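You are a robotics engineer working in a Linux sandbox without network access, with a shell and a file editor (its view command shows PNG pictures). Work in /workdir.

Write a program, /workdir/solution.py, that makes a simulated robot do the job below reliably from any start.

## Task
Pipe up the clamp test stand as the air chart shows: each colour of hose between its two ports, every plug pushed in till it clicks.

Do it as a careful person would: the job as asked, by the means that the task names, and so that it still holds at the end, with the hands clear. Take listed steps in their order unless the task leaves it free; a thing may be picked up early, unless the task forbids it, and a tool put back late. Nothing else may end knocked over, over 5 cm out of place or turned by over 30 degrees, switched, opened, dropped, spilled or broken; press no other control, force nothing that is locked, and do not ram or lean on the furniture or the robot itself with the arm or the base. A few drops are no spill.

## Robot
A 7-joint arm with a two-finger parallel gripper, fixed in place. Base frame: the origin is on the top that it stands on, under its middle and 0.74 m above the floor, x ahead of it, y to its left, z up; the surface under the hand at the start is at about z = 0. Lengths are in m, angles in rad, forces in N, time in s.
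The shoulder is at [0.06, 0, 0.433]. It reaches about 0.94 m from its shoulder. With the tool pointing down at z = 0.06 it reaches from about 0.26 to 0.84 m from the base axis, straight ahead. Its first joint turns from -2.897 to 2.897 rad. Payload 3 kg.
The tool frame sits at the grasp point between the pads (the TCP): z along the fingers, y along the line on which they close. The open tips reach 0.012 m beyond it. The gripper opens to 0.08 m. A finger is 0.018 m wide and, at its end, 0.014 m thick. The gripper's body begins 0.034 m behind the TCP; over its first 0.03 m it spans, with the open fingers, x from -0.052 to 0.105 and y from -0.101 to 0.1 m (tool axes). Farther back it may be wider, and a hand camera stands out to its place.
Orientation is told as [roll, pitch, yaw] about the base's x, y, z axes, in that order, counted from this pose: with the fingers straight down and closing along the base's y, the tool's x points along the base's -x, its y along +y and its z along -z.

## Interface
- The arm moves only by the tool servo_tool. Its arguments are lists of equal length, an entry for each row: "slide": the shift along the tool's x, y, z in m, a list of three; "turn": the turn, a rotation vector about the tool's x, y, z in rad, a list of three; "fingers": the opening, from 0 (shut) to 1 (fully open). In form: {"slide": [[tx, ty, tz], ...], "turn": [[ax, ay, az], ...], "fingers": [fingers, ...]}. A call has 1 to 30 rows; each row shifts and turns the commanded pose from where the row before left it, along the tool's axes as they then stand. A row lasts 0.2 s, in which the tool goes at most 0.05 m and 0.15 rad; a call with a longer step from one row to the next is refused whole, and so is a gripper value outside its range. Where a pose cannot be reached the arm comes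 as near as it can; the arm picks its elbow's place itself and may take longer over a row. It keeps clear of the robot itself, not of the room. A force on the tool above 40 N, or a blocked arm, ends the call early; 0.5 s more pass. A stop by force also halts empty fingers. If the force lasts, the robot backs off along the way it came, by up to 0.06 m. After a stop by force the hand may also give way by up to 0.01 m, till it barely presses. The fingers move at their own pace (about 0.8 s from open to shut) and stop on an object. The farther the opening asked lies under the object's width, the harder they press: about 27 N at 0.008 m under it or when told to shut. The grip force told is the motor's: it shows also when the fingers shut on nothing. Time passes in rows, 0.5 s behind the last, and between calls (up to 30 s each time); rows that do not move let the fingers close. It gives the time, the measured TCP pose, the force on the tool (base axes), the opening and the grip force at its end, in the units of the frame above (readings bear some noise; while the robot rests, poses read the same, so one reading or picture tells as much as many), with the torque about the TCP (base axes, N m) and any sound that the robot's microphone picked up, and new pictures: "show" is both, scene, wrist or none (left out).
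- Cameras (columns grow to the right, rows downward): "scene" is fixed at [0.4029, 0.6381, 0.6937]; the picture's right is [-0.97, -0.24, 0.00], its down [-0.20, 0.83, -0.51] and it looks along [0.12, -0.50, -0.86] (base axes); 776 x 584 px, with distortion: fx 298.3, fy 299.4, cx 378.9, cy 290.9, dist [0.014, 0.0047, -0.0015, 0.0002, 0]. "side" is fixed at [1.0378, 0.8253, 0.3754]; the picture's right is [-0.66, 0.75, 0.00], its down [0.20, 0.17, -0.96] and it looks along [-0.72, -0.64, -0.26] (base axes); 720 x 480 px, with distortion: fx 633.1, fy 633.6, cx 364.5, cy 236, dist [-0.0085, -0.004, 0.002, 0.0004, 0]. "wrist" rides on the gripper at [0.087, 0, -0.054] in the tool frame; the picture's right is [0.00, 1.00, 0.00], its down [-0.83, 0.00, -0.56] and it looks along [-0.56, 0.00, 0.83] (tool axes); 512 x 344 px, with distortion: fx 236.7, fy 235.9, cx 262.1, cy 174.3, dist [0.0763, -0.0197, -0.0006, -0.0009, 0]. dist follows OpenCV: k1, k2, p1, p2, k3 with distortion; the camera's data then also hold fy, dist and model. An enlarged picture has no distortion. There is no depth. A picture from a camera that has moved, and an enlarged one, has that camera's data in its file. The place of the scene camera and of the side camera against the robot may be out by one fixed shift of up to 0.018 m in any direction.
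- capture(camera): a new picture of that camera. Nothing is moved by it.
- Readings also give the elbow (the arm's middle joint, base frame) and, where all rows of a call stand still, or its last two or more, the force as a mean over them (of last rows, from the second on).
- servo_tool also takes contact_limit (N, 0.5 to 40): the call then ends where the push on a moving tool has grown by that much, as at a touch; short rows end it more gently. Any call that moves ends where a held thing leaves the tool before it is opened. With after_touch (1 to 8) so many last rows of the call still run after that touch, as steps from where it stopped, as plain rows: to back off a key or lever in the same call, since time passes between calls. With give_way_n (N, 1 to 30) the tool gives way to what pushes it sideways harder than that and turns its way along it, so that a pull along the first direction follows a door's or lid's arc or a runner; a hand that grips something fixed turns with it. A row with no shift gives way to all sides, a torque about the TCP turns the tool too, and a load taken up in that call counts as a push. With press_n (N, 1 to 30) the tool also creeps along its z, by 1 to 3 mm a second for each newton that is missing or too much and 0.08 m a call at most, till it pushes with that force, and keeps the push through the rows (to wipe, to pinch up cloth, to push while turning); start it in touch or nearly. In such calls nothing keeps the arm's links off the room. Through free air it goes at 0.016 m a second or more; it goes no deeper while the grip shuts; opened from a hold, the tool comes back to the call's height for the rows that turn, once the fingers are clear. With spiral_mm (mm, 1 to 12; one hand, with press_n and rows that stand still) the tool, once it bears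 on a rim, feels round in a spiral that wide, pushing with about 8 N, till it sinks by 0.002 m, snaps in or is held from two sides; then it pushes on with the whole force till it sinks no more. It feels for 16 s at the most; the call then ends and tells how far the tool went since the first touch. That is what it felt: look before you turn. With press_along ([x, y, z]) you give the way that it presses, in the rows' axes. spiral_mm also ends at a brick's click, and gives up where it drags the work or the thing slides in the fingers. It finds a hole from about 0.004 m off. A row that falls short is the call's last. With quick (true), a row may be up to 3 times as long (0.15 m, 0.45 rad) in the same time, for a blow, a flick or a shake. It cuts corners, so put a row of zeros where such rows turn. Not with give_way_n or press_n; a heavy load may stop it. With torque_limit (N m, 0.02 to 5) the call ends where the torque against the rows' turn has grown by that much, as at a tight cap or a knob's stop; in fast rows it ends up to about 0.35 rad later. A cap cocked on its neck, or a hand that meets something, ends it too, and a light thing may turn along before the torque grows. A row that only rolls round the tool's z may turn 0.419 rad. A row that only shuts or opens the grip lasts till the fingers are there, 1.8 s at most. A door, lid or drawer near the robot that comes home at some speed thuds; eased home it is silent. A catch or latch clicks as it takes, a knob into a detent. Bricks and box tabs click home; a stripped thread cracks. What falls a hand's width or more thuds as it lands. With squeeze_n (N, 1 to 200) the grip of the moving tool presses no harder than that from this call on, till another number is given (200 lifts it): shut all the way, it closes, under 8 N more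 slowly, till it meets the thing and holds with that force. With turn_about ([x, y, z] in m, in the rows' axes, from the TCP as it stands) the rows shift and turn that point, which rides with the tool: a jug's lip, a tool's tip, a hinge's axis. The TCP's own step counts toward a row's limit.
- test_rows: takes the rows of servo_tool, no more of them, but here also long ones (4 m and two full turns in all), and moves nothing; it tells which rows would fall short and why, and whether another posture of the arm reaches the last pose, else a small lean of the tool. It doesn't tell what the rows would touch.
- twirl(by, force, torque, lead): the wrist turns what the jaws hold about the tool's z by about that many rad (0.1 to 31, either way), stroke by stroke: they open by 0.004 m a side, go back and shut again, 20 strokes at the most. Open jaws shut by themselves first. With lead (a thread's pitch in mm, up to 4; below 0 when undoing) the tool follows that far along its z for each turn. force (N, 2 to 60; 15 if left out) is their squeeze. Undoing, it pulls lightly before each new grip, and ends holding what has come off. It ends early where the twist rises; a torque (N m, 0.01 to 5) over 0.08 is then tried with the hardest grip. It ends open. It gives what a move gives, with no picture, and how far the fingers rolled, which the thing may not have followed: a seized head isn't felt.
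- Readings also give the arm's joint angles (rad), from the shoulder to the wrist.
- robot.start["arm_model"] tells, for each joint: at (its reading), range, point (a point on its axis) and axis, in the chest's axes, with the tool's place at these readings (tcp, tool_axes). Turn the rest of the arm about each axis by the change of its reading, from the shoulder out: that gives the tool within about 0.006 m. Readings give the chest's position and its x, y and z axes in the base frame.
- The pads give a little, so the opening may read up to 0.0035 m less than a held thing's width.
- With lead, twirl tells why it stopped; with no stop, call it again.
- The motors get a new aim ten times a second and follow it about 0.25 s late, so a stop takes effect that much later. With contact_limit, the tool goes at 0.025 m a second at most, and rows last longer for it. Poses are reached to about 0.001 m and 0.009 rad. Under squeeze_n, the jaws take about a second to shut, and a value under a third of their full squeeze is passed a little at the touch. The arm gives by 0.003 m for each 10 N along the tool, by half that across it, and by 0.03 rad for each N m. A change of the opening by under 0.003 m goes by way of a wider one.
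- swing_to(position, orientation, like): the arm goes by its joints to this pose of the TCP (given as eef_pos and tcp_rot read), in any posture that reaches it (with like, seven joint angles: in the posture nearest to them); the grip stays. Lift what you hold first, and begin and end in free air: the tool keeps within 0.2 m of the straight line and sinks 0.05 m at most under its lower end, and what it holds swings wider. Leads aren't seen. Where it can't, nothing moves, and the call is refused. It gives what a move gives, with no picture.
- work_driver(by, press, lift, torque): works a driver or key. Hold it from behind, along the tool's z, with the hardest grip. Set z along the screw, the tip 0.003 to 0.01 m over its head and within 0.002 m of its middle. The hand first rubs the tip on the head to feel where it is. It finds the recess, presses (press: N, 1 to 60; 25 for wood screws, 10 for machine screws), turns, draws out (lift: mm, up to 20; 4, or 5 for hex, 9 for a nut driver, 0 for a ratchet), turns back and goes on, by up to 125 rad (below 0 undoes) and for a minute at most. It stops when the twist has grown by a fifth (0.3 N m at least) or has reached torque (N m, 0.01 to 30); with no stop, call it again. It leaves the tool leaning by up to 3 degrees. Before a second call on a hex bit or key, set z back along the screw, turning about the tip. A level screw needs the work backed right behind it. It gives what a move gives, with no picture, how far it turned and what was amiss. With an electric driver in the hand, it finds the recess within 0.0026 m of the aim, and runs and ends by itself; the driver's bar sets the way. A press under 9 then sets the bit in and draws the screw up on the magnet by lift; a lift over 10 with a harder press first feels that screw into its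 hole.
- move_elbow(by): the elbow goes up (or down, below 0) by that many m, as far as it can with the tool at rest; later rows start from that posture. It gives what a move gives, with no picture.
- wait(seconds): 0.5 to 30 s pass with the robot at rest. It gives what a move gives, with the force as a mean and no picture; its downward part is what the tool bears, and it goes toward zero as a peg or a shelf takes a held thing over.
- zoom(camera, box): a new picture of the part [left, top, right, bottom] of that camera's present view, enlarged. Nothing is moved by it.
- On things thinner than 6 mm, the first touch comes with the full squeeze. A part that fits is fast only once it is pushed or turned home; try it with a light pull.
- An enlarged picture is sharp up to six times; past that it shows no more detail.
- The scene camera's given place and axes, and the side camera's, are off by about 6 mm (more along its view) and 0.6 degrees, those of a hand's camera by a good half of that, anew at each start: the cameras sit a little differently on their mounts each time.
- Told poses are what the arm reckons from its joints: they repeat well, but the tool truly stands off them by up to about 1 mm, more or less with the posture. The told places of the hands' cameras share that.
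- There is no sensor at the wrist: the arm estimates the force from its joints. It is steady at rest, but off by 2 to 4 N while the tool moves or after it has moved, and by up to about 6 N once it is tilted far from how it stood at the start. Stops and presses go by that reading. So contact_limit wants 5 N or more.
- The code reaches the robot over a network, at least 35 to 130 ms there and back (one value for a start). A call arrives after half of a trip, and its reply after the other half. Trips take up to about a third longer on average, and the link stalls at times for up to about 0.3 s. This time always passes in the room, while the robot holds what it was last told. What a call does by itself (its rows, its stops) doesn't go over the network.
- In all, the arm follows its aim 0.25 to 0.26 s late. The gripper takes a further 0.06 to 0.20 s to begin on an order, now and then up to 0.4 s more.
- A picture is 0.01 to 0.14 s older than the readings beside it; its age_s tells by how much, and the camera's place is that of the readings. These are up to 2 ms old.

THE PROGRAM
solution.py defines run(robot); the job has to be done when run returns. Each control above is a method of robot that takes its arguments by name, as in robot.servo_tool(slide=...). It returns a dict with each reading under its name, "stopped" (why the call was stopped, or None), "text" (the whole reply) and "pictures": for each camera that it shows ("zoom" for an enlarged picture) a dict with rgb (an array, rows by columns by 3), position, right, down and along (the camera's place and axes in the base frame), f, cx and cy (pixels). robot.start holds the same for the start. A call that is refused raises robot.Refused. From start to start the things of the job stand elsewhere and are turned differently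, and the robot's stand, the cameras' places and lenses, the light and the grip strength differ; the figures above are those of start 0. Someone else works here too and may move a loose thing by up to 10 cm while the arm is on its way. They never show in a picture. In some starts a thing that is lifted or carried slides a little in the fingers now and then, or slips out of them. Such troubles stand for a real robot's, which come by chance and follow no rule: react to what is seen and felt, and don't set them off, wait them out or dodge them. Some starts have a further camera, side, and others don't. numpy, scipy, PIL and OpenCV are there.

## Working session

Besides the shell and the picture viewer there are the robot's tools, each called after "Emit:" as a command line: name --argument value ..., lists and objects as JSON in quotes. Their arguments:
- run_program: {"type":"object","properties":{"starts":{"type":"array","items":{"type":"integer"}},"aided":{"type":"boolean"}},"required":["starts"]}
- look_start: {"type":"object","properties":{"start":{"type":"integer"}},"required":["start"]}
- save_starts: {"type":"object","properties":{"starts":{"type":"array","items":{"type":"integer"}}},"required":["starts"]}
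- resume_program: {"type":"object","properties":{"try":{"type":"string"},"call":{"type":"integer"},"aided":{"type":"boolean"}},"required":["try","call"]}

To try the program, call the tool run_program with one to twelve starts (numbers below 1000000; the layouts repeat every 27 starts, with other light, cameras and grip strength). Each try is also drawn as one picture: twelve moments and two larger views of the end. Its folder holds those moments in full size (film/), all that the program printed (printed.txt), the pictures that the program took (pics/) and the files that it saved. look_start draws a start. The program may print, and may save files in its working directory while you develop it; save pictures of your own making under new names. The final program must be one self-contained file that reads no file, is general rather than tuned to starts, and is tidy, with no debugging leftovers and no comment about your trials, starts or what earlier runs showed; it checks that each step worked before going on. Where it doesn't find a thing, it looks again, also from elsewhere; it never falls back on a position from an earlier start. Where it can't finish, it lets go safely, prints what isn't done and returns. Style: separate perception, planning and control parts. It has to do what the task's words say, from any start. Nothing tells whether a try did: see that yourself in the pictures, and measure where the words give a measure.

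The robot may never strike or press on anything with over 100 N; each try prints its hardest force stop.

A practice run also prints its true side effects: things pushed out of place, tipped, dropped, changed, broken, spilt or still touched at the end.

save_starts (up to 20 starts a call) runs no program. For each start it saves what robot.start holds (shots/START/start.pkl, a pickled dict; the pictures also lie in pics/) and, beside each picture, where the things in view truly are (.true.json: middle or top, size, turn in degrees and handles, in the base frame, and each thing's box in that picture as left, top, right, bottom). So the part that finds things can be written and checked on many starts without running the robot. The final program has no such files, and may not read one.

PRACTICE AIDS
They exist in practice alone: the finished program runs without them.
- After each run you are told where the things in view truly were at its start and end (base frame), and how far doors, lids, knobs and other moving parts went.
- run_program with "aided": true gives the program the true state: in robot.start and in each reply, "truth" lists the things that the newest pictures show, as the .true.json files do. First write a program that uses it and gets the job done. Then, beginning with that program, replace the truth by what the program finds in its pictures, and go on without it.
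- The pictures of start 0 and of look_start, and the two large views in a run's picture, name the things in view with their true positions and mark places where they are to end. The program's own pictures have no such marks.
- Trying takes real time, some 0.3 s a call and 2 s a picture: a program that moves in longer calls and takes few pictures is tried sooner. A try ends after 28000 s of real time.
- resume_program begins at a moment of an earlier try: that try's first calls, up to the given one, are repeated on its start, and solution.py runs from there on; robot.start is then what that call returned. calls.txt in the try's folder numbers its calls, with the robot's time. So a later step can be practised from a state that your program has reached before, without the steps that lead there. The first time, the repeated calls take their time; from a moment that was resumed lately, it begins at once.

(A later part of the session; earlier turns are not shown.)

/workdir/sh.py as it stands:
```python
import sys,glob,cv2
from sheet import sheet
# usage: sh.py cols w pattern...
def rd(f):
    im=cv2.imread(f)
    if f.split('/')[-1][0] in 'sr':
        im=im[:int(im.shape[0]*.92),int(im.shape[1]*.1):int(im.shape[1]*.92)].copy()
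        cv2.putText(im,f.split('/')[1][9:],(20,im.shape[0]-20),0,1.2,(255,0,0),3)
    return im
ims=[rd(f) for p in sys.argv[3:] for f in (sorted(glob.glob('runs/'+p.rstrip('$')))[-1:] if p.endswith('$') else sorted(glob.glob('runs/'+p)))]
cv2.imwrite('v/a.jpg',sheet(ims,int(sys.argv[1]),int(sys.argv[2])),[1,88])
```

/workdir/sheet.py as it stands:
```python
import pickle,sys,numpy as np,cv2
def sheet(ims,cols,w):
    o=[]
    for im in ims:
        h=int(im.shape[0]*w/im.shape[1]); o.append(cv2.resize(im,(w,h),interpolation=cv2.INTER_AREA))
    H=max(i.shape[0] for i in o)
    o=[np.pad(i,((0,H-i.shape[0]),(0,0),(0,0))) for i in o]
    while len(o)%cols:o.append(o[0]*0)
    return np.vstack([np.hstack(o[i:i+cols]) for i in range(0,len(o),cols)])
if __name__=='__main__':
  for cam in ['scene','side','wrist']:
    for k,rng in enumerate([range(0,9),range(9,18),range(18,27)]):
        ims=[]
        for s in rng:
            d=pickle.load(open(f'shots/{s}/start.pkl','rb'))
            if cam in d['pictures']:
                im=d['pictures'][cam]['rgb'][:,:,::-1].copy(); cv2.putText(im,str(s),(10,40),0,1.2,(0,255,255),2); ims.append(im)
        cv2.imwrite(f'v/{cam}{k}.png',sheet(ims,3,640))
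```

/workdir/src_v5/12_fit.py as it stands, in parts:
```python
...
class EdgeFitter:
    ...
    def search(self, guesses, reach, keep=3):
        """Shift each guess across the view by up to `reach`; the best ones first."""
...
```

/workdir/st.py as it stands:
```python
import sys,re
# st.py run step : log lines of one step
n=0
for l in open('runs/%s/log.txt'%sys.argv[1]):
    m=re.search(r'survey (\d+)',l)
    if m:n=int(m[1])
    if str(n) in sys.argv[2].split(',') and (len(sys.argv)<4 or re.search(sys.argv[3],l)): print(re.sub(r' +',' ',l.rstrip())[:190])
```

```bash
cd /workdir && cat > ins.py <<'E'
import sys,re,glob,numpy as np
for f in sorted(sum((glob.glob('runs/%s/log.txt'%p) for p in sys.argv[1:]),[])):
    print(f.split('/')[1]); on=False; row=''; F0=None; last=None
    for l in open(f):
        m=re.search(r'servo \[(.*?)\] h(\S+) l(\S+) F \[(.*?)\] w (\S+)(.*)',l)
        s=re.search(r'< sight (.*?) ([\d.]+) -> Pose\(\[(.*?)\] h(\S+) l(\S+)\)',l)
        if s:
            if row: print(row)
            seat=np.array(s[3].split(),float); h=np.radians(float(s[2])); on=True; F0=last
            a=np.array([np.cos(h),np.sin(h),0]); b=np.array([-np.sin(h),np.cos(h),0])
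            row='  %-6s h%3.0f w%s:'%(s[1].split()[-1],float(s[2]),w[3:])
        elif m:
            p=np.array(eval(m[1])); F=np.array(eval(m[4])); last=F; w=m[5]
            if on:
                d=(p-seat)*1000; G=F-F0
                if d[2]>20: on=False
                elif d[2]<14: row+=' [%.1f %.1f|%.1f f %.0f %.0f|%.0f%s]'%(d@a,d@b,d[2],G@a,G@b,G[2],'*' if 'snap' in m[6] else '')
        elif 'let_go' in l: on=False
    print(row)
E
python ins.py 021_start21 021_start15 021_start17
```

```text
021_start15
  OPEN   h152 w15: [-0.3 -0.4|8.6 f 2 -0|4] [-0.7 -0.4|1.3 f 2 1|10*] [-0.6 -0.4|-0.1 f 1 -0|11] [-0.6 -0.4|-0.1 f 1 0|13] [-0.7 -0.5|-0.2 f 1 0|4]
  FREE   h136 w15: [-0.1 -0.3|8.0 f 0 -1|4] [-0.1 -0.5|0.7 f 2 1|11*] [-0.2 -0.3|0.1 f 2 1|14] [-0.3 -0.4|0.1 f 4 0|3]
  CLOSE  h388 w147: [0.4 -0.3|11.4 f 0 1|-1]
  CLOSE  h388 w147: [2.3 0.8|12.2 f 0 0|2]
  CLOSE  h388 w147: [-1.7 -1.1|11.4 f 0 1|1]
  CLOSE  h388 w147: [3.5 1.1|12.0 f -0 1|1]
  CLOSE  h388 w147: [-2.7 -0.5|12.4 f -0 -0|1]
  CLOSE  h388 w15: [0.5 -0.3|13.1 f 0 0|0]
  CLOSE  h388 w15: [1.8 0.3|11.6 f 0 -1|1]
  CLOSE  h388 w15: [-1.5 -0.1|8.4 f 0 -0|4] [-1.2 -0.1|3.3 f -3 2|13] [-0.9 -0.2|-0.4 f -2 2|10*] [-0.9 -0.2|-0.4 f -1 3|13] [-1.0 -0.2|-0.4 f 2 1|0]
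  GRIP   h 84 w133: [0.0 0.5|8.1 f 1 2|3] [0.2 0.2|0.7 f 1 2|9] [0.1 0.1|-0.5 f 1 2|9*] [0.2 0.1|-1.4 f 0 3|13] [0.2 0.2|-1.4 f -1 -0|1]
  AIR    h136 w15: [0.4 0.1|9.0 f 1 1|5] [0.1 0.3|1.7 f 1 2|11] [0.1 0.2|0.3 f 2 3|13*] [-0.1 0.2|0.3 f 0 -0|2]
  SUPPLY h 80 w15: [0.1 0.0|7.6 f -1 1|3] [0.5 -0.0|0.2 f -2 3|10*] [0.5 0.1|-0.6 f -2 4|13] [0.5 0.2|-0.6 f -1 1|4]
  DOWN   h392 w133: [-0.4 0.1|7.7 f -1 0|3] [-0.4 -0.1|-0.3 f -4 0|11*] [-0.4 -0.1|-0.3 f -1 0|5]
  DROP   h112 w15: [0.1 -0.3|7.8 f -1 -0|4] [-0.2 -0.1|-0.2 f -1 1|10*] [-0.4 -0.1|-0.5 f -1 2|15] [-0.4 -0.0|-0.5 f -1 -1|4]
  UP     h420 w15: [-0.4 0.3|7.6 f -0 0|3] [-0.2 0.6|0.6 f -2 -0|11*] [-0.4 0.3|-0.4 f -3 1|17] [-0.6 0.4|-0.5 f -1 -1|6]
  LIFT   h 92 w15: [-0.2 -0.2|7.7 f -0 -1|4] [-0.0 -0.4|0.2 f -1 2|10*] [-0.0 -0.4|-0.6 f -3 1|17] [-0.0 -0.4|-0.7 f -1 0|5]
021_start17
  OPEN   h152 w146: [-0.4 -0.0|8.7 f -1 1|6] [-0.3 0.2|3.4 f 3 2|13] [-0.3 0.1|0.3 f 1 2|9*] [-0.3 0.2|-0.2 f 2 2|15] [-0.4 0.3|-0.2 f -1 0|3]
  FREE   h136 w146: [-0.5 -0.1|8.0 f -3 2|3] [-0.6 0.0|0.8 f -3 1|9*] [-0.6 0.1|0.1 f -3 1|12] [-0.8 0.1|0.1 f -0 -1|0]
  CLOSE  h108 w142: [-0.1 -0.1|8.3 f 0 2|5] [0.0 0.1|1.2 f -0 3|9*] [-0.3 0.2|-0.3 f -2 4|10] [-0.2 0.2|-0.4 f -2 5|16] [-0.2 0.3|-0.4 f -3 1|2]
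  GRIP   h 84 w13: [0.1 0.1|8.2 f -1 -1|6] [0.2 -0.1|0.4 f -1 1|11*] [0.3 -0.2|-0.4 f -2 1|13] [0.3 -0.1|-0.4 f -3 -2|3]
  AIR    h148 w144: [0.4 -1.0|9.0 f -0 -3|3] [-0.2 -0.6|2.1 f 0 0|9] [-0.5 -0.4|-0.4 f -1 -2|10*] [-0.5 -0.4|-0.4 f -0 -1|2]
  SUPPLY h 80 w146: [0.4 0.1|8.6 f -1 3|5] [0.6 0.0|1.4 f -1 2|11] [0.5 -0.1|-0.4 f 0 2|10*] [0.6 -0.2|-0.7 f -1 2|16] [0.6 -0.3|-0.6 f 0 1|2]
  DOWN   h392 w146: [0.2 0.5|7.7 f -0 -0|6] [0.1 0.5|-0.2 f -3 0|10*] [0.1 0.5|-0.7 f -2 0|18] [0.1 0.5|-0.7 f -1 1|6]
  DROP   h112 w144: [0.1 0.4|7.8 f 0 2|4] [0.2 0.1|-0.2 f 2 2|10*] [0.1 0.1|-1.5 f 1 2|12] [0.0 0.1|-1.5 f 1 1|4]
  UP     h416 w137: [-0.3 0.2|7.9 f 1 1|4] [0.6 0.3|0.4 f 2 2|10*] [0.5 0.1|-0.1 f 1 1|16] [0.5 0.1|-0.1 f 0 -1|1]
  LIFT   h 92 w144: [-0.3 0.3|7.8 f -4 2|2] [-0.2 0.4|1.1 f -4 1|7*] [-0.3 0.4|0.1 f -4 1|11] [-0.3 0.5|0.1 f -4 -1|-1]
021_start21
  OPEN   h152 w147: [0.0 -0.1|8.9 f 0 1|4] [-0.8 -0.3|3.7 f -0 1|10] [-0.5 -0.4|0.7 f -1 0|8*] [-0.6 -0.3|-0.7 f 4 2|9] [-0.6 -0.3|-0.8 f 4 2|13] [-0.5 -0.3|-0.9 f 0 -0|-1]
  FREE   h140 w132: [-1.4 0.5|8.7 f -1 -2|3] [-1.3 0.2|1.2 f -1 -1|10*] [-1.4 0.1|1.2 f 1 -2|1]
  CLOSE  h108 w147: [-0.3 -0.1|8.6 f -1 -0|3] [-0.2 -0.8|2.6 f -0 3|14] [0.0 -0.5|0.1 f 0 3|14] [-0.1 -0.4|-1.9 f 0 2|14] [-0.2 -0.4|-2.2 f 2 4|17] [-0.3 -0.4|-2.5 f 3 5|23] [-0.3 -0.3|-2.2 f 2 1|4]
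  CLOSE  h108 w143: [311.7 169.4|-59.4 f -0 3|3]
  DOWN   h392 w147: [0.0 0.2|7.5 f 0 1|4] [0.1 -0.1|-0.4 f -1 2|12*] [0.1 -0.1|-0.4 f 1 2|7]
  DROP   h112 w143: [0.3 -0.1|7.8 f -0 -1|5] [1.3 0.1|0.8 f -1 -1|11*] [1.2 -0.0|-0.8 f -1 -0|15] [1.2 -0.0|-0.8 f -2 -2|3]
  CLOSE  h388 w147: [0.2 0.2|7.6 f -2 -2|3] [1.4 -0.1|3.5 f -2 1|15] [2.1 -0.1|1.4 f -2 1|17] [1.9 -0.0|-0.9 f -0 1|13] [1.9 0.1|-3.3 f 0 0|13] [2.4 -0.0|-4.9 f -1 -0|12] [2.4 -0.0|-5.0 f -2 -1|3]
  CLOSE  h388 w145: [1.6 -0.2|8.2 f -3 -0|7] [2.4 0.2|2.2 f -3 -0|16] [3.1 0.4|0.3 f -2 -1|13] [3.5 0.3|-0.8 f -2 -0|16] [4.0 0.3|-1.9 f -1 -1|18] [4.3 0.2|-2.3 f -1 0|22] [4.3 0.2|-2.3 f -1 -2|3]
  CLOSE  h388 w128: [-167.7 372.6|-52.0 f 0 1|2]
  UP     h424 w15: [0.2 -0.0|8.0 f -1 1|4] [0.4 -0.2|0.2 f -0 0|9*] [0.4 -0.2|0.1 f -1 1|5]
  LIFT   h 92 w132: [-0.0 -0.2|8.3 f 1 0|7] [0.4 -0.1|1.0 f -1 2|13] [0.4 -0.0|-0.4 f -0 2|13*] [0.4 0.1|-0.4 f -0 -1|2]
  CLOSE  h388 w132: [0.9 0.3|8.8 f 2 -0|7] [0.9 0.2|1.6 f 1 2|12] [0.8 0.4|0.0 f -1 2|12*] [0.6 0.5|0.0 f 2 0|2]
  GRIP   h 84 w15: [0.2 -0.2|8.9 f -2 1|4] [0.6 0.1|3.2 f -3 4|18] [0.9 0.1|2.8 f -3 6|23] [1.0 0.3|3.1 f -1 2|2]
  GRIP   h 84 w132: [1.2 -0.1|12.4 f -2 -2|0]
  GRIP   h 84 w132: [-1.5 -0.2|7.6 f 1 -1|4] [-1.2 -0.4|3.7 f -1 3|17] [-1.2 -0.4|3.2 f -2 5|23] [-1.3 -0.4|3.7 f -2 1|2]
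  GRIP   h 84 w132: [3.3 -0.4|12.8 f -1 -0|2]
  GRIP   h 84 w132: [-2.3 -0.0|8.9 f 2 1|3] [-2.2 -0.1|2.7 f 2 2|13] [-2.2 -0.1|2.5 f 2 3|16] [-2.3 -0.2|2.2 f 1 4|23] [-2.4 -0.2|2.2 f 1 -3|0]
  GRIP   h 84 w147: [-0.1 0.7|8.8 f -2 2|3] [-1.0 -0.0|2.4 f -3 5|15] [-0.4 0.3|0.1 f -2 5|12*] [-0.3 0.7|0.0 f 1 0|-0]
  AIR    h144 w145: [0.1 -0.1|8.5 f -1 1|8] [-0.2 -0.2|0.9 f -1 2|12*] [-0.2 -0.2|0.8 f 0 1|5]
  SUPPLY h 84 w147: [0.3 -0.2|8.2 f -1 2|6] [0.2 -0.2|0.4 f -3 3|10*] [0.2 -0.2|0.3 f -3 2|4]
```

```bash
cd /workdir && python st.py 021_start15 6 | sed -n '5,26p'; echo; python st.py 020_start12 6 | grep -B8 -A4 ' c333 '; echo;  python st.py 020_start54 1 | grep -B8 -A4 ' c10[36] '
```

```text
 474.5 c374 < next_grasp . -> Grasp(5.8 blue Pose([0.6355 0.2308 0.0133] h306 l0.0) PINCH tail 0.16)
 474.5 c374 > take_hose
 483.4 c375 servo [0.4812, 0.3688, 0.4228] h270 l40 F [0.6, 0.3, 0.0] w 0.0185
 485.8 c376 swing [0.6362, 0.2313, 0.2394] h298 l0 F [0.5, -1.2, 1.1] w 0.0185
 487.5 c377 swing [0.6356, 0.2313, 0.0538] h306 l-0 F [1.6, 0.0, -0.4] w 0.0185
 491.7 c378 servo [0.6358, 0.2308, 0.0133] h306 l0 F [-0.1, -0.1, 2.8] w 0.0182
 492.8 c379 servo [0.6355, 0.2307, 0.0132] h306 l0 F [2.1, 0.5, 0.4] w 0.0129 STOP stopped in row 1: the force on the tool passed its limit at 40 N (the readings are from after the stop); th
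 492.8 c379 > draw_out
 492.8 c379 < find_landing blue [0.6241 0.0411 0.1025] 0.310 [0.4811 0.1271 0. ] -> Grasp(2.1 blue Pose([0.5092 0.3098 0.016 ] h113 l45.0) plug tail 0.00)
 499.0 c380 servo [0.6354, 0.2313, 0.0935] h306 l0 F [1.5, 0.3, -0.4] w 0.0028
 505.3 c381 servo [0.6356, 0.2309, 0.2003] h306 l0 F [1.1, 0.4, -0.6] w 0.0028
 510.3 c382 servo [0.5372, 0.2443, 0.1666] h263 l-0 F [1.1, -0.5, 0.7] w 0.0028
 517.1 c383 servo [0.5585, 0.1939, 0.0295] h263 l0 F [1.1, 0.1, 0.5] w 0.0028
 517.1 c383 > let_go
 518.4 c384 servo [0.5584, 0.1939, 0.0294] h263 l0 F [0.8, -0.3, 0.6] w 0.022
 522.0 c385 servo [0.5578, 0.1938, 0.2999] h263 l0 F [0.6, 0.8, 0.0] w 0.022
 523.8 c386 servo [0.5579, 0.194, 0.2997] h263 l0 F [0.5, 0.7, 0.0] w 0.0801
 525.7 c387 swing [0.4113, 0.2179, 0.4377] h270 l22 F [0.4, -0.1, -0.3] w 0.0801
 527.0 c388 servo [0.4112, 0.2179, 0.4377] h270 l22 F [0.3, -0.1, -0.2] w 0.0801
 532.6 c395 swing [0.5914, 0.2174, 0.4369] h270 l22 F [0.2, -0.8, -1.8] w 0.0801
 533.6 c396 servo [0.5911, 0.2177, 0.437] h270 l22 F [0.3, -1.0, -1.7] w 0.0801
 538.1 c403 swing [0.4811, 0.3696, 0.4226] h270 l40 F [0.3, 0.6, -0.1] w 0.0801

 391.9 c325 > take_plug
 398.9 c326 servo [0.4303, 0.42, 0.4229] h270 l40 F [-0.4, 0.7, -1.0] w 0.0499
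 401.1 c327 swing [0.4093, 0.3809, 0.331] h238 l-3 F [-0.7, 0.8, 0.9] w 0.0499
 404.7 c328 swing [0.3878, 0.3414, 0.2392] h95 l45 F [-0.9, 1.0, 1.2] w 0.0499
 406.4 c329 swing [0.3876, 0.3408, 0.0561] h75 l45 F [-0.1, -0.3, -0.2] w 0.0499
 407.2 c330 servo [0.3876, 0.341, 0.0563] h75 l45 F [0.1, -0.3, -0.5] w 0.0499
 407.2 c331 fit 19 plug_edges q0.74 Part([0.3907 0.3499 0.007 ] [0.258 0.966 0.026]) moved [0.7706 0.9884 0.0158] tool [-28.2 0.5 41.1] ang 46.5 -0.1
 408.9 c332 servo [0.3887, 0.3421, 0.0359] h75 l47 F [0.8, 0.7, -0.1] w 0.026
 410.7 c333 servo [0.3884, 0.3419, 0.0159] h75 l47 F [0.6, 1.1, 0.2] w 0.026 STOP stopped in row 5: the force on the tool passed its limit at 40 N (the readings are from after the stop); the
 411.9 c334 servo [0.3884, 0.3419, 0.016] h75 l47 F [0.5, 0.8, 0.3] w 0.0147
 413.9 c335 servo [0.3893, 0.3422, 0.086] h75 l47 F [0.3, 0.8, -1.1] w 0.0147
 413.9 c336 fit 20 plug_edges q0.80 Part([0.3909 0.3502 0.0771] [0.264 0.964 0.025]) moved [0.4081 0.3216 0.0885] tool [-0.4 0.3 12.4] ang 44.9 0.2
 413.9 c336 fit 21 plug_edges q0.80 Part([0.3909 0.3502 0.0771] [0.264 0.964 0.021]) moved [0.4058 0.313 0.0749] tool [-0.4 0.3 12.4] ang 44.7 0.2

 109.3 c97 fit 6 port_edges q0.73 Part([0.6617 0.0414 0.0703] [ 0. -0. 1.]) moved [ 0.0363 -0.0048 -0.1871] tool [25. -0.7 34. ] ang -130.6 0.0
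 109.3 c97 < sight clamp OPEN 148.000 -> Pose([0.6518 0.0476 0.087 ] h148 l-59.7)
 111.2 c98 servo [0.6518, 0.0477, 0.1031] h148 l-60 F [1.3, -0.3, 0.7] w 0.0126
 113.0 c99 servo [0.6514, 0.0482, 0.0954] h148 l-60 F [-0.4, 1.2, 5.4] w 0.0126
 113.0 c99 < enter . -> True
 114.9 c100 servo [0.6516, 0.048, 0.0882] h148 l-60 F [-3.6, -0.7, 10.3] w 0.0126
 115.9 c101 servo [0.6516, 0.0478, 0.0864] h148 l-60 F [-0.8, -0.9, 9.6] w 0.0126 heard: snap
 117.0 c102 servo [0.6515, 0.0478, 0.0859] h148 l-60 F [-2.6, -1.4, 15.9] w 0.0126
 118.2 c103 servo [0.6514, 0.0478, 0.086] h148 l-60 F [1.3, -0.8, 1.4] w 0.0126 STOP stopped in row 3: the arm was blocked (forearm on something outside); the commanded pose is now the measu
 118.2 c103 > let_go
 119.5 c104 servo [0.6514, 0.0478, 0.0859] h148 l-60 F [0.4, -0.4, 0.7] w 0.0218
 121.2 c105 servo [0.638, 0.0587, 0.1045] h148 l-66 F [5.0, 1.7, 2.2] w 0.0218 STOP stopped in row 4: the arm was blocked (hand on something outside); the commanded pose is now the measured 
 122.9 c106 servo [0.6318, 0.0637, 0.1154] h147 l-69 F [1.2, -2.0, 1.3] w 0.0218 OFF 0.039 STOP stopped in row 3: the force on the tool passed its limit at 44 N (the readings are from after 
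 125.5 c107 servo [0.6337, 0.0637, 0.3004] h147 l-68 F [0.7, 0.2, -0.7] w 0.0218
 127.2 c108 servo [0.6337, 0.0638, 0.3002] h148 l-68 F [0.7, 0.0, 0.1] w 0.08
 130.9 c109 swing [0.5668, 0.1024, 0.3344] h241 l17 F [0.7, -0.2, 0.3] w 0.08
 132.3 c110 swing [0.4971, 0.1417, 0.3687] h251 l22 F [1.9, -0.9, 0.1] w 0.08
```

```bash
cd /workdir && cat > pin.py <<'E'
import sys,re,glob,numpy as np
# descent and closing of every grasp: z error, forces
for f in sorted(sum((glob.glob('runs/%s/log.txt'%p) for p in sys.argv[1:]),[])):
    L=open(f).read().splitlines(); out=[]
    for i,l in enumerate(L):
        g=re.search(r'next_grasp.*Grasp\((\S+) (\w+) Pose\(\[(.*?)\] h(\S+) l(\S+)\) (plug|PINCH)',l)
        if not g: continue
        S=[]
        for k in L[i+1:i+40]:
            m=re.search(r'(servo|swing) \[(.*?)\] h(\S+) l(\S+) F \[(.*?)\] w (\S+)(.*)',k)
            if m:
                S.append((np.array(eval(m[2])),np.array(eval(m[5])),float(m[6]),m[7]))
                if len(S)>3 and S[-1][0][2]<0.07 and S[-1][2]<S[-2][2]-0.003 and S[-2][0][2]-S[-1][0][2]<0.004: break
        else: continue
        z=float(g[3].split()[2])
        out.append('%s l%s dz%.1f F%.0f>%.0f%s'%('~' if g[6]=='PINCH' else 'p',g[5].split('.')[0],1000*(S[-2][0][2]-z),S[-2][1][2],S[-1][1][2],'!' if 'STOP' in S[-2][3] else ''))
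    print(f.split('/')[1],' | '.join(out))
E
python pin.py '021*' '020*'
```

```text
020_start10 p l45 dz0.0 F0>-0 | p l41 dz-5.0 F-0>0 | p l45 dz-0.3 F-1>-0 | p l45 dz1.0 F0>-0 | ~ l0 dz-0.8 F0>-1 | p l45 dz-0.4 F-1>-0 | p l45 dz-0.5 F-1>-1 | p l45 dz0.2 F-1>-0 | p l45 dz-0.2 F-1>-1 | ~ l0 dz-0.5 F-1>-1 | p l45 dz-0.8 F-1>-1 | p l45 dz0.4 F0>-0
020_start12 p l45 dz0.3 F-0>-0 | p l45 dz0.0 F2>1 | ~ l0 dz0.1 F2>3 | p l45 dz0.5 F1>1 | ~ l25 dz0.1 F-0>-0 | p l45 dz-0.1 F0>0! | p l45 dz-0.4 F-0>-0 | ~ l0 dz-0.6 F0>0 | p l45 dz-0.3 F2>2 | p l45 dz0.3 F1>1 | p l41 dz-1.5 F1>2
020_start33 p l45 dz0.6 F-2>-1 | p l45 dz-1.9 F0>1 | p l45 dz-0.1 F1>1 | p l45 dz-2.5 F0>0 | p l45 dz-0.8 F-2>-1 | p l45 dz-4.0 F2>1 | ~ l0 dz-0.5 F1>1 | p l41 dz0.7 F-1>-1 | p l45 dz0.3 F-1>0 | p l45 dz-0.4 F-0>-1 | p l45 dz-0.1 F2>1
020_start54 p l41 dz0.3 F1>1 | p l41 dz-0.6 F-1>-1 | ~ l0 dz-0.7 F2>0 | p l45 dz-0.1 F-1>-1 | ~ l0 dz-0.9 F-1>-1 | p l45 dz0.0 F-1>-1 | p l45 dz0.0 F0>0 | p l45 dz-0.2 F-1>-1 | ~ l25 dz0.3 F1>1 | ~ l0 dz-0.8 F-1>-0 | p l45 dz-0.3 F0>0 | ~ l0 dz-0.5 F-1>-1 | p l45 dz-0.3 F-0>-1 | p l45 dz-0.3 F-1>-0 | p l45 dz-0.1 F-1>-1
020_start57 p l45 dz-1.1 F-2>-2 | p l45 dz0.5 F1>1 | p l45 dz0.7 F1>1 | ~ l25 dz0.2 F-1>-1 | p l45 dz-1.9 F-0>0 | p l45 dz0.8 F4>4 | ~ l25 dz0.8 F0>0 | p l45 dz-2.0 F2>2 | ~ l0 dz-0.7 F2>2! | p l45 dz-0.2 F-0>-1 | p l41 dz0.6 F1>2 | p l45 dz0.2 F4>4 | p l45 dz-1.1 F-1>-1
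020_start82 p l45 dz-0.1 F1>1 | p l37 dz0.0 F1>1 | ~ l0 dz-0.9 F0>1 | p l45 dz-0.1 F-0>-1 | ~ l0 dz-0.8 F0>0 | p l45 dz-0.7 F2>2 | p l45 dz-0.4 F-0>-0 | ~ l0 dz-1.1 F2>1 | p l45 dz0.0 F2>2 | ~ l25 dz1.2 F3>-1 | p l45 dz0.2 F2>1 | p l45 dz0.9 F1>1 | p l45 dz0.3 F0>0 | ~ l0 dz-0.4 F1>1 | p l45 dz-2.1 F2>2
021_start13 p l45 dz-0.3 F-1>-0 | p l45 dz0.5 F1>2 | p l45 dz0.7 F-2>0 | ~ l25 dz0.1 F-0>-1
021_start14 p l45 dz0.0 F-0>-0 | p l45 dz-0.8 F-2>-2 | ~ l0 dz-0.8 F1>0 | p l45 dz0.5 F2>1 | ~ l0 dz-1.5 F-0>-0 | p l37 dz1.8 F6>6 | ~ l25 dz0.8 F-1>-1 | p l45 dz-0.1 F0>0 | p l45 dz-0.1 F-3>-3 | ~ l0 dz-0.3 F0>0 | p l45 dz-0.4 F-3>-2 | ~ l0 dz-0.6 F0>0 | ~ l0 dz-0.4 F0>0 | p l45 dz0.1 F-1>-1 | p l45 dz-0.6 F-1>-2 | ~ l0 dz-1.0 F0>0 | p l37 dz-0.5 F-2>-1
021_start15 p l45 dz-0.2 F2>2 | ~ l0 dz-0.6 F1>1 | p l45 dz-0.1 F0>-0 | p l45 dz2.8 F2>2 | p l45 dz-0.4 F1>1 | ~ l0 dz0.0 F3>0 | p l45 dz0.6 F2>2 | p l41 dz-0.2 F1>1 | ~ l0 dz0.2 F2>2 | p l45 dz0.5 F2>2 | p l45 dz0.5 F-1>2 | ~ l0 dz-0.3 F-0>-0 | p l45 dz-0.2 F2>-0 | p l45 dz-0.2 F1>1 | p l45 dz-0.6 F0>0
021_start16 p l45 dz0.4 F0>1 | p l45 dz0.8 F-0>-1 | p l45 dz-0.4 F2>2 | p l45 dz0.2 F2>2 | p l45 dz-0.1 F1>1 | p l41 dz0.3 F2>2 | p l45 dz-0.5 F0>0 | p l45 dz0.2 F0>0 | p l45 dz-1.0 F0>0 | p l45 dz-0.2 F3>2 | p l45 dz0.2 F1>1
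021_start17 p l45 dz0.9 F2>2 | p l45 dz-3.6 F1>2 | p l45 dz0.2 F0>-0 | p l45 dz-1.1 F0>-0 | p l45 dz1.3 F4>6 | p l45 dz0.4 F1>2 | ~ l0 dz-0.9 F1>1 | p l45 dz-0.1 F1>1 | ~ l0 dz-0.7 F2>2 | p l45 dz-3.9 F1>1 | p l45 dz0.3 F1>1 | p l45 dz0.1 F2>2
021_start18 p l45 dz0.2 F1>1 | p l45 dz-1.7 F2>2 | p l45 dz3.6 F-0>0 | p l41 dz0.5 F0>0 | p l45 dz1.0 F0>1 | p l45 dz0.8 F-0>-0 | ~ l0 dz-0.7 F-1>-1 | p l45 dz0.6 F-1>-2 | ~ l0 dz-0.6 F0>0 | p l45 dz0.4 F1>0 | p l45 dz-1.6 F-0>-0 | p l45 dz-0.5 F-0>-0
021_start20 p l45 dz0.2 F0>0 | p l45 dz-4.6 F-1>-1 | p l41 dz0.3 F0>0 | p l45 dz0.4 F2>2 | p l45 dz-0.5 F1>2 | ~ l25 dz0.2 F-0>-0 | p l37 dz0.3 F-1>-1 | ~ l25 dz0.4 F1>-0 | p l45 dz-0.3 F0>0 | p l45 dz0.1 F-0>3 | p l45 dz0.6 F-1>-1 | p l45 dz0.5 F-1>-1 | p l45 dz0.8 F-0>0
021_start21 p l45 dz-0.1 F3>2 | p l37 dz3.0 F-0>1 | p l45 dz0.4 F3>3 | p l45 dz-2.8 F1>1 | p l45 dz0.3 F4>4 | p l35 dz23.1 F3>2 | ~ l0 dz-0.7 F3>2 | p l45 dz0.1 F4>4 | ~ l0 dz-0.7 F2>2 | p l45 dz-0.6 F0>1 | p l45 dz0.1 F1>1 | p l45 dz-0.1 F3>4 | p l45 dz1.1 F1>1 | p l45 dz0.4 F4>5 | ~ l25 dz0.0 F-0>0 | p l45 dz0.0 F2>3 | p l45 dz0.5 F1>1 | ~ l0 dz-0.6 F2>2 | p l45 dz0.4 F0>0 | p l45 dz-1.7 F2>3
021_start22 p l45 dz-0.4 F1>2 | ~ l0 dz-1.0 F1>2 | p l45 dz-3.6 F1>0 | p l45 dz-0.3 F1>2 | p l45 dz0.1 F0>-0 | p l45 dz0.5 F0>1 | ~ l0 dz-1.2 F2>1 | p l37 dz-0.2 F3>3 | ~ l25 dz0.6 F2>2 | p l45 dz0.1 F-0>0 | p l45 dz-2.2 F1>2 | p l45 dz0.1 F1>2 | ~ l0 dz2.9 F2>1! | p l45 dz-0.4 F0>0 | ~ l25 dz0.5 F1>1 | p l45 dz0.3 F-1>-1
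021_start23 p l45 dz0.4 F-1>-1 | p l45 dz-7.1 F-2>-1 | p l41 dz0.3 F-1>0 | p l45 dz1.0 F2>2 | ~ l0 dz-0.7 F2>2 | p l45 dz0.2 F-0>-1 | p l45 dz-0.9 F-1>-1 | ~ l0 dz-0.3 F1>1 | p l37 dz0.7 F-0>0 | ~ l25 dz0.4 F0>0 | p l37 dz0.2 F-0>0 | p l45 dz0.4 F-1>-0 | ~ l0 dz-1.0 F0>1 | p l45 dz0.2 F-1>1 | ~ l0 dz-0.6 F1>1 | p l45 dz0.2 F0>1
021_start24 p l35 dz-0.7 F2>2 | p l35 dz-2.1 F3>3 | p l45 dz0.2 F2>2 | p l45 dz0.2 F2>2
021_start39 p l45 dz-0.6 F0>1 | p l45 dz-3.6 F2>2 | ~ l0 dz-1.1 F0>1 | p l45 dz-0.2 F2>0 | ~ l0 dz-0.7 F0>2 | p l45 dz0.0 F1>2 | p l45 dz-0.1 F0>1 | ~ l0 dz-0.5 F1>1 | p l37 dz-1.6 F3>2 | ~ l25 dz0.3 F1>0 | p l45 dz0.3 F2>0 | p l45 dz-1.3 F4>4 | p l45 dz-0.4 F-0>-0 | p l45 dz1.0 F2>2
```

```bash
cd /workdir && grep -E '^ *(33[3-7])\b' runs/021_start20/calls.txt | cut -c1-200; grep -E '^ *(10[1-4])\b' runs/021_start16/calls.txt | cut -c1-200; python st.py 021_start21 5 | grep -E 'c31[1-5] '; grep -E '^ *(31[2-5])\b' runs/021_start21/calls.txt | cut -c1-200
cat > solution.py <<'E'
import numpy as np
def run(robot):
    def show(tag, r):
        print(tag, r['eef_pos'], r['tcp_rot'], r['ft_force'], r.get('wrist_torque'), r['grip_width'], r.get('stopped'), [l for l in r['text'].splitlines() if 'heard' in l])
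    show('start', robot.start)
    Z=[0.,0.,0.]
    show('rest', robot.servo_tool(slide=[Z]*3, turn=[Z]*3, fingers=[0]*3))
    for d in (1,1,1,-1,-1,-1,-1,-1,-1,1,1,1):
        show(d, robot.servo_tool(slide=[Z], turn=[[0,float(np.radians(d)),0]], fingers=[0], turn_about=[0.010,0,0.022]))
E
```

```text
333 416.1 s servo_tool
334 418.5 s servo_tool
335 420.5 s servo_tool
336 421.6 s servo_tool
337 423.2 s servo_tool
101 105.6 s servo_tool
102 107.4 s servo_tool
103 109.2 s servo_tool
104 110.2 s servo_tool
 346.5 c311 fit 24 plug_edges q0.70 Part([0.6217 0.0419 0.1053] [-0.007 -0.002 -1. ]) moved [-0.4481 -0.365 1.3249] tool [-2.1 -0.4 11.8] ang 45.5 -0.4
 346.5 c311 fit 25 plug_edges q0.68 Part([0.6213 0.0428 0.105 ] [-0.015 0.017 -1. ]) moved [-0.7875 0.5589 1.0034] tool [-1.2 -0.4 11.3] ang 46.7 -0.5
 346.5 c311 fit 26 port_edges q0.31 Part([0.6221 0.0423 0.0704] [-0. -0. 1.]) moved [-0.0169 0.0234 -0.0926] tool [23. 0.1 36.1] ang -134.5 -0.0
 346.5 c311 < sight clamp CLOSE 108.000 -> Pose([0.6194 0.0517 0.0867] h108 l-45.5)
 348.6 c312 servo [0.619, 0.0521, 0.1029] h108 l-46 F [0.1, -2.5, 0.4] w 0.0147
 350.5 c313 servo [0.6196, 0.0515, 0.0953] h108 l-46 F [2.4, -4.8, 5.8] w 0.0147
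 350.5 c313 < enter . -> True
 352.4 c314 servo [0.6202, 0.0517, 0.0893] h108 l-46 F [-0.4, -5.2, 17.0] w 0.0147
 353.8 c315 servo [0.6199, 0.0519, 0.0868] h108 l-46 F [-0.4, -4.6, 16.5] w 0.0147
312 348.6 s servo_tool
313 350.5 s servo_tool
314 352.4 s servo_tool
315 353.8 s servo_tool
```

Emit:
resume_program --try "021_start16" --call 103

```text
start 16: the program ran to its end; ended at 120 s after 13 calls; force stops 0; side effects: air hose black b is still touched; picture: runs/022_start16/film.png
truly, at the start (base frame, m): green air hose middle [0.396, 0.376, 0.004]; green air plug middle [0.617, 0.375, 0.007], turned -90.0 degrees; green air plug middle [0.176, 0.37, 0.007], turned -89.0 degrees; black air hose middle [0.604, 0.305, 0.004]; black air plug middle [0.825, 0.318, 0.007], turned -86.0 degrees; black air plug middle [0.385, 0.287, 0.007], turned -86.0 degrees; red air hose middle [0.512, 0.25, 0.004]; red air plug middle [0.733, 0.249, 0.007], turned -91.0 degrees; red air plug middle [0.292, 0.259, 0.007], turned -91.0 degrees; yellow air hose middle [0.592, 0.263, 0.004]; yellow air plug middle [0.812, 0.274, 0.007], turned -86.0 degrees; yellow air plug middle [0.373, 0.243, 0.007], turned -82.0 degrees; blue air hose middle [0.405, 0.218, 0.004]; blue air plug middle [0.625, 0.214, 0.007], turned -92.0 degrees; blue air plug middle [0.184, 0.228, 0.007], turned -92.0 degrees
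truly, at the end (base frame, m): green air hose middle [0.396, 0.376, 0.004]; green air plug middle [0.617, 0.375, 0.007], turned -90.0 degrees; green air plug middle [0.176, 0.37, 0.007], turned -89.0 degrees; black air hose middle [0.722, 0.107, 0.068]; black air plug middle [0.657, 0.289, 0.007], turned -155.0 degrees; black air plug middle [0.715, 0.04, 0.084], turned -119.0 degrees; red air hose middle [0.512, 0.25, 0.004]; red air plug middle [0.733, 0.249, 0.007], turned -91.0 degrees; red air plug middle [0.292, 0.259, 0.007], turned -91.0 degrees; yellow air hose middle [0.592, 0.26, 0.004]; yellow air plug middle [0.812, 0.274, 0.007], turned -84.0 degrees; yellow air plug middle [0.372, 0.243, 0.007], turned -83.0 degrees; blue air hose middle [0.405, 0.218, 0.004]; blue air plug middle [0.625, 0.214, 0.007], turned -92.0 degrees; blue air plug middle [0.184, 0.228, 0.007], turned -92.0 degrees; air chart middle [0.55, -0.143, 0.133], turned -176.0 degrees
start [0.7036, 0.046, 0.0953] [0.003, -0.773, -0.489] [-5.1, -1.8, 16.2] [-0.04, 0.04, 0.18] 0.0126 None []
rest [0.7035, 0.046, 0.095] [0.003, -0.773, -0.489] [-4.9, -2.0, 15.7] [-0.04, 0.08, 0.19] 0.0126 None []
1 [0.7039, 0.0458, 0.095] [0.005, -0.758, -0.49] [-6.1, -1.9, 15.4] [-0.07, -0.01, 0.23] 0.0126 None []
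1 [0.7048, 0.0457, 0.0952] [-0.004, -0.738, -0.487] [-7.2, -2.2, 16.0] [-0.13, 0.05, 0.11] 0.0126 None []
1 [0.705, 0.0456, 0.0952] [-0.004, -0.724, -0.489] [-6.6, -1.2, 15.4] [-0.16, 0.06, 0.06] 0.0126 None []
-1 [0.7048, 0.0456, 0.0951] [0.0, -0.735, -0.487] [-6.3, -0.7, 16.2] [-0.17, 0.21, 0.09] 0.0126 None []
-1 [0.7043, 0.0457, 0.0949] [0.005, -0.754, -0.493] [-6.0, -0.4, 17.1] [-0.13, 0.13, 0.14] 0.0126 None []
-1 [0.7039, 0.0457, 0.0944] [0.002, -0.773, -0.487] [-6.4, -2.1, 16.0] [-0.18, 0.06, 0.11] 0.0126 None []
-1 [0.7036, 0.0458, 0.0942] [0.004, -0.785, -0.491] [-3.8, -1.3, 15.5] [-0.12, 0.04, 0.21] 0.0126 None []
-1 [0.7028, 0.0462, 0.094] [0.006, -0.804, -0.494] [-3.7, -1.2, 15.8] [-0.03, 0.14, 0.12] 0.0126 None []
-1 [0.7025, 0.0463, 0.0936] [0.004, -0.822, -0.487] [-5.5, -1.3, 14.3] [-0.11, 0.38, 0.18] 0.0126 None []
1 [0.7029, 0.0461, 0.0937] [0.004, -0.806, -0.489] [-4.4, 0.1, 14.1] [-0.2, 0.2, 0.07] 0.0126 None []
1 [0.7032, 0.0459, 0.0938] [0.004, -0.792, -0.49] [-5.0, 0.0, 14.2] [-0.18, 0.19, 0.04] 0.0126 None []
1 [0.7037, 0.0459, 0.094] [0.003, -0.773, -0.491] [-6.0, -1.0, 13.9] [-0.29, 0.08, 0.06] 0.0126 None []
```

Emit:
resume_program --try "021_start20" --call 335

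```text
start 20: the program ran to its end; ended at 431 s after 13 calls; force stops 0; side effects: air hose green a is still touched; air hose green is still touched; air hose yellow is still touched; picture: runs/023_start20/film.png
truly, at the start (base frame, m): green air hose middle [0.314, 0.379, 0.004]; green air plug middle [0.534, 0.392, 0.007], turned -88.0 degrees; green air plug middle [0.094, 0.36, 0.007], turned -85.0 degrees; black air hose middle [0.476, 0.403, 0.004]; black air plug middle [0.696, 0.383, 0.007], turned -95.0 degrees; black air plug middle [0.256, 0.417, 0.007], turned -94.0 degrees; red air hose middle [0.417, 0.326, 0.004]; red air plug middle [0.638, 0.322, 0.007], turned -90.0 degrees; red air plug middle [0.197, 0.336, 0.007], turned -92.0 degrees; yellow air hose middle [0.496, 0.307, 0.004]; yellow air plug middle [0.717, 0.316, 0.007], turned -86.0 degrees; yellow air plug middle [0.276, 0.292, 0.007], turned -87.0 degrees; blue air hose middle [0.304, 0.259, 0.004]; blue air plug middle [0.524, 0.256, 0.007], turned -91.0 degrees; blue air plug middle [0.083, 0.267, 0.007], turned -92.0 degrees; air chart middle [0.469, -0.105, 0.133], turned -178.0 degrees
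truly, at the end (base frame, m): green air hose middle [0.248, 0.16, 0.065]; green air plug middle [0.277, 0.116, 0.082], turned -35.0 degrees; green air plug middle [0.157, 0.324, 0.007], turned 35.0 degrees; black air hose middle [0.586, 0.152, 0.099]; black air plug middle [0.662, 0.091, 0.08], turned 33.0 degrees; black air plug middle [0.43, 0.177, 0.068], turned -157.0 degrees; red air hose middle [0.42, 0.327, 0.004]; red air plug middle [0.64, 0.33, 0.007], turned -86.0 degrees; red air plug middle [0.2, 0.335, 0.007], turned -89.0 degrees; yellow air hose middle [0.286, 0.134, 0.09]; yellow air plug middle [0.188, 0.116, 0.08], turned -89.0 degrees; yellow air plug middle [0.346, 0.177, 0.068], turned 21.0 degrees; blue air hose middle [0.304, 0.259, 0.004]; blue air plug middle [0.524, 0.256, 0.007], turned -91.0 degrees; blue air plug middle [0.083, 0.267, 0.007], turned -92.0 degrees; air chart middle [0.469, -0.105, 0.133], turned -178.0 degrees
start [0.2819, 0.1233, 0.0901] [0.002, -0.845, -2.166] [-0.5, 1.0, 16.0] [-0.25, -0.15, 0.28] 0.0129 None []
rest [0.2819, 0.1233, 0.0901] [0.002, -0.845, -2.166] [-0.2, 1.3, 16.0] [-0.27, -0.14, 0.26] 0.0129 None []
1 [0.2816, 0.1229, 0.09] [0.002, -0.824, -2.162] [0.8, 2.4, 13.5] [-0.28, -0.05, 0.19] 0.0129 None []
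1 [0.2817, 0.1222, 0.0898] [-0.007, -0.81, -2.155] [2.0, 2.4, 14.0] [-0.22, 0.0, 0.23] 0.0129 None []
1 [0.2815, 0.122, 0.0899] [-0.002, -0.796, -2.164] [-0.6, 2.6, 15.2] [-0.21, 0.19, 0.27] 0.0129 None []
-1 [0.2817, 0.1223, 0.0897] [-0.005, -0.808, -2.159] [-0.3, 2.3, 15.5] [-0.09, 0.01, 0.24] 0.0129 None []
-1 [0.2818, 0.1232, 0.0896] [0.007, -0.824, -2.166] [0.7, -0.3, 14.6] [-0.17, -0.12, 0.29] 0.0129 None []
-1 [0.2822, 0.1234, 0.0893] [0.004, -0.841, -2.169] [1.7, 2.4, 14.9] [-0.15, -0.13, 0.23] 0.0129 None []
-1 [0.2824, 0.1237, 0.0891] [-0.003, -0.862, -2.161] [0.5, -0.2, 15.9] [-0.02, -0.06, 0.17] 0.0129 None []
-1 [0.2826, 0.1239, 0.0889] [-0.005, -0.875, -2.159] [-0.4, 1.1, 14.7] [-0.08, -0.11, 0.31] 0.0129 None []
-1 [0.283, 0.1245, 0.0885] [0.005, -0.895, -2.168] [2.1, 1.2, 16.0] [-0.1, 0.01, 0.13] 0.0129 None []
1 [0.2827, 0.1241, 0.0886] [0.007, -0.878, -2.168] [0.7, 1.9, 14.5] [0.04, -0.1, 0.2] 0.0129 None []
1 [0.2822, 0.1237, 0.0887] [-0.002, -0.862, -2.161] [0.6, 0.8, 14.6] [-0.1, -0.13, 0.17] 0.0129 None []
1 [0.2818, 0.1234, 0.0888] [0.005, -0.843, -2.164] [0.4, 1.8, 14.8] [-0.17, -0.06, 0.15] 0.0129 None []
```

```bash
cd /workdir && ls runs/022_start16 runs/022_start16/film runs/021_start16 | head -60; grep -il "black air plug" runs/021_start16/* | head; python st.py 021_start16 1 'fit|sight' | head -12; python st.py 021_start20 5 'fit|sight' | head -12
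```

```text
runs/021_start16:
calls.txt
f001.jpg
f001.pkl
f002.jpg
f002.pkl
f003.jpg
f003.pkl
f004.jpg
f004.pkl
f005.jpg
f005.pkl
f006.jpg
f006.pkl
f007.jpg
f007.pkl
f008.jpg
f008.pkl
f009.jpg
f009.pkl
f010.jpg
f010.pkl
f011.jpg
f011.pkl
f012.jpg
f012.pkl
f013.jpg
f013.pkl
f014.jpg
f014.pkl
f015.jpg
f015.pkl
f016.jpg
f016.pkl
f017.jpg
f017.pkl
f018.jpg
f018.pkl
f019.jpg
f019.pkl
f020.jpg
f020.pkl
f021.jpg
f021.pkl
f022.jpg
f022.pkl
f023.jpg
f023.pkl
f024.jpg
f024.pkl
f025.jpg
f025.pkl
f026.jpg
f026.pkl
f027.jpg
f027.pkl
f028.jpg
f028.pkl
f029.jpg
f029.pkl
 56.3 c75 fit 1 plug_edges q0.59 Part([0.3849 0.2867 0.0071] [-0.996 -0.08 0.03 ]) moved [-0.1252 0.2212 0.0536] tool [-28.9 0.2 40.3] ang 46.7 -1.6
 64.3 c80 fit 2 plug_edges q0.60 Part([0.3847 0.2871 0.0768] [-0.996 -0.078 0.032]) moved [-0.2375 0.3693 -0.243 ] tool [-0.7 0.4 12.3] ang 45.2 0.1
 64.3 c80 fit 3 plug_edges q0.75 Part([0.3848 0.2871 0.0761] [-0.996 -0.078 0.032]) moved [-0.1216 0.3942 -0.9363] tool [-1.3 0.4 12.7] ang 45.1 0.1
 98.7 c95 fit 4 plug_edges q0.32 Part([0.7112 0.0403 0.1029] [-0.006 -0.014 -1. ]) moved [-0.726 -0.5901 -1.1222] tool [-0.3 -0.5 13.3] ang 45.1 -0.9
 98.7 c95 fit 5 plug_edges q0.54 Part([0.7096 0.0411 0.1028] [ 0.014 -0.023 -1. ]) moved [-2.2896 0.1625 -1.2235] tool [ 1. -0.5 12.1] ang 43.8 -0.8
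 98.7 c95 fit 6 port_edges q0.59 Part([0.7116 0.041 0.0705] [-0. -0. 1.]) moved [-0.2983 0.1326 0.0362] tool [22.6 0.4 36.1] ang -134.9 -0.0
 98.7 c95 < sight clamp OPEN 152.000 -> Pose([0.7051 0.0451 0.0895] h152 l-43.8)
 104.1 c100 fit 7 plug_edges q0.51 Part([0.7115 0.0413 0.1037] [-0.007 -0.012 -1. ]) moved [-0.0313 0.2159 -0.351 ] tool [ 1.4 -0.4 12.3] ang 43.8 -0.8
 104.1 c100 fit 8 plug_edges q0.56 Part([0.7113 0.0414 0.1037] [-0.01 -0.011 -1. ]) moved [-0.236 0.3303 -0.3761] tool [ 1.5 -0.3 12.1] ang 44.0 -0.8
 104.1 c100 fit 9 port_edges q0.55 Part([0.7115 0.0413 0.0706] [-0. -0. 1.]) moved [-0.3509 0.4114 0.1253] tool [24.3 -0.3 36.1] ang -136.2 -0.0
 104.1 c100 < sight clamp OPEN 152.000 -> Pose([0.7051 0.0452 0.0899] h152 l-43.8)
 116.7 c110 fit 10 plug_edges q0.42 Part([0.7105 0.0428 0.1046] [-0.005 -0.01 -1. ]) moved [0.4914 0.6762 0.4417] tool [ 1. 0.5 12. ] ang 43.8 -0.6
 365.3 c312 fit 25 plug_edges q0.67 Part([0.5339 0.3915 0.0072] [0.998 0.054 0.027]) moved [-0.214 0.0649 0.2444] tool [-29. -0.1 40. ] ang 46.6 -0.1
 374.0 c317 fit 26 plug_edges q0.74 Part([0.5337 0.391 0.0771] [0.998 0.055 0.027]) moved [-0.2014 -0.4709 -0.0991] tool [-0.9 0.5 11.9] ang 45.0 -0.0
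 374.0 c317 fit 27 plug_edges q0.75 Part([0.5337 0.391 0.077 ] [0.998 0.055 0.023]) moved [-0.2228 -0.4729 -0.1971] tool [-1. 0.5 12. ] ang 44.8 -0.0
 413.9 c332 fit 28 plug_edges q0.40 Part([0.2782 0.1153 0.1047] [ 0.015 -0.011 -1. ]) moved [ 0.5773 -0.4905 0.6984] tool [-1.6 1.2 11.5] ang 44.7 1.1
 413.9 c332 fit 29 plug_edges q0.63 Part([0.2795 0.1173 0.1039] [ 0.042 0.041 -0.998]) moved [ 1.9158 1.5529 -0.0857] tool [ 0.7 1.2 10.4] ang 48.1 0.7
 413.9 c332 fit 30 port_edges q0.47 Part([0.2777 0.1159 0.0702] [-0. -0. 1.]) moved [ 0.1389 0.1629 -0.3203] tool [23. 0.5 35.8] ang -135.2 0.0
 413.9 c332 < sight pin unit UP 416.000 -> Pose([0.2808 0.1226 0.0871] h416 l-48.1)
 426.1 c340 fit 31 plug_edges q0.55 Part([0.2769 0.1164 0.1037] [-0.002 0.004 -1. ]) moved [-0.7961 0.4859 0.0472] tool [ 0.7 0.2 10.4] ang 48.2 -0.2
 426.1 c340 fit 32 plug_edges q0.55 Part([0.277 0.1164 0.1037] [ 0.007 0.01 -1. ]) moved [-0.717 0.5048 0.0551] tool [ 0.7 0.3 10.3] ang 48.8 0.0
 426.1 c340 fit 33 port_edges q0.48 Part([0.2777 0.1159 0.0704] [-0. -0. 1.]) moved [ 0.1416 0.1767 -0.0904] tool [25.5 1.2 32.6] ang -131.9 0.0
 426.1 c340 < sight pin unit UP 416.000 -> Pose([0.2816 0.1221 0.0873] h416 l-48.2)grep: runs/021_start16/film: Is a directory
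grep: runs/021_start16/pics: Is a directory
```

```bash
cd /workdir && python sh.py 2 760 '021_start16/f003.jpg' '021_start16/f005.jpg' '021_start16/f008.jpg' '021_start20/f029.jpg'; ls runs/022_start16 runs/022_start16/film
```

```text
runs/022_start16:
calls.txt
film
film.png
printed.txt
solution.py

runs/022_start16/film:
00_0s.png
01_11s.png
02_23s.png
03_29s.png
04_39s.png
05_52s.png
06_64s.png
07_79s.png
08_94s.png
09_99s.png
10_110s.png
11_120s.png
```

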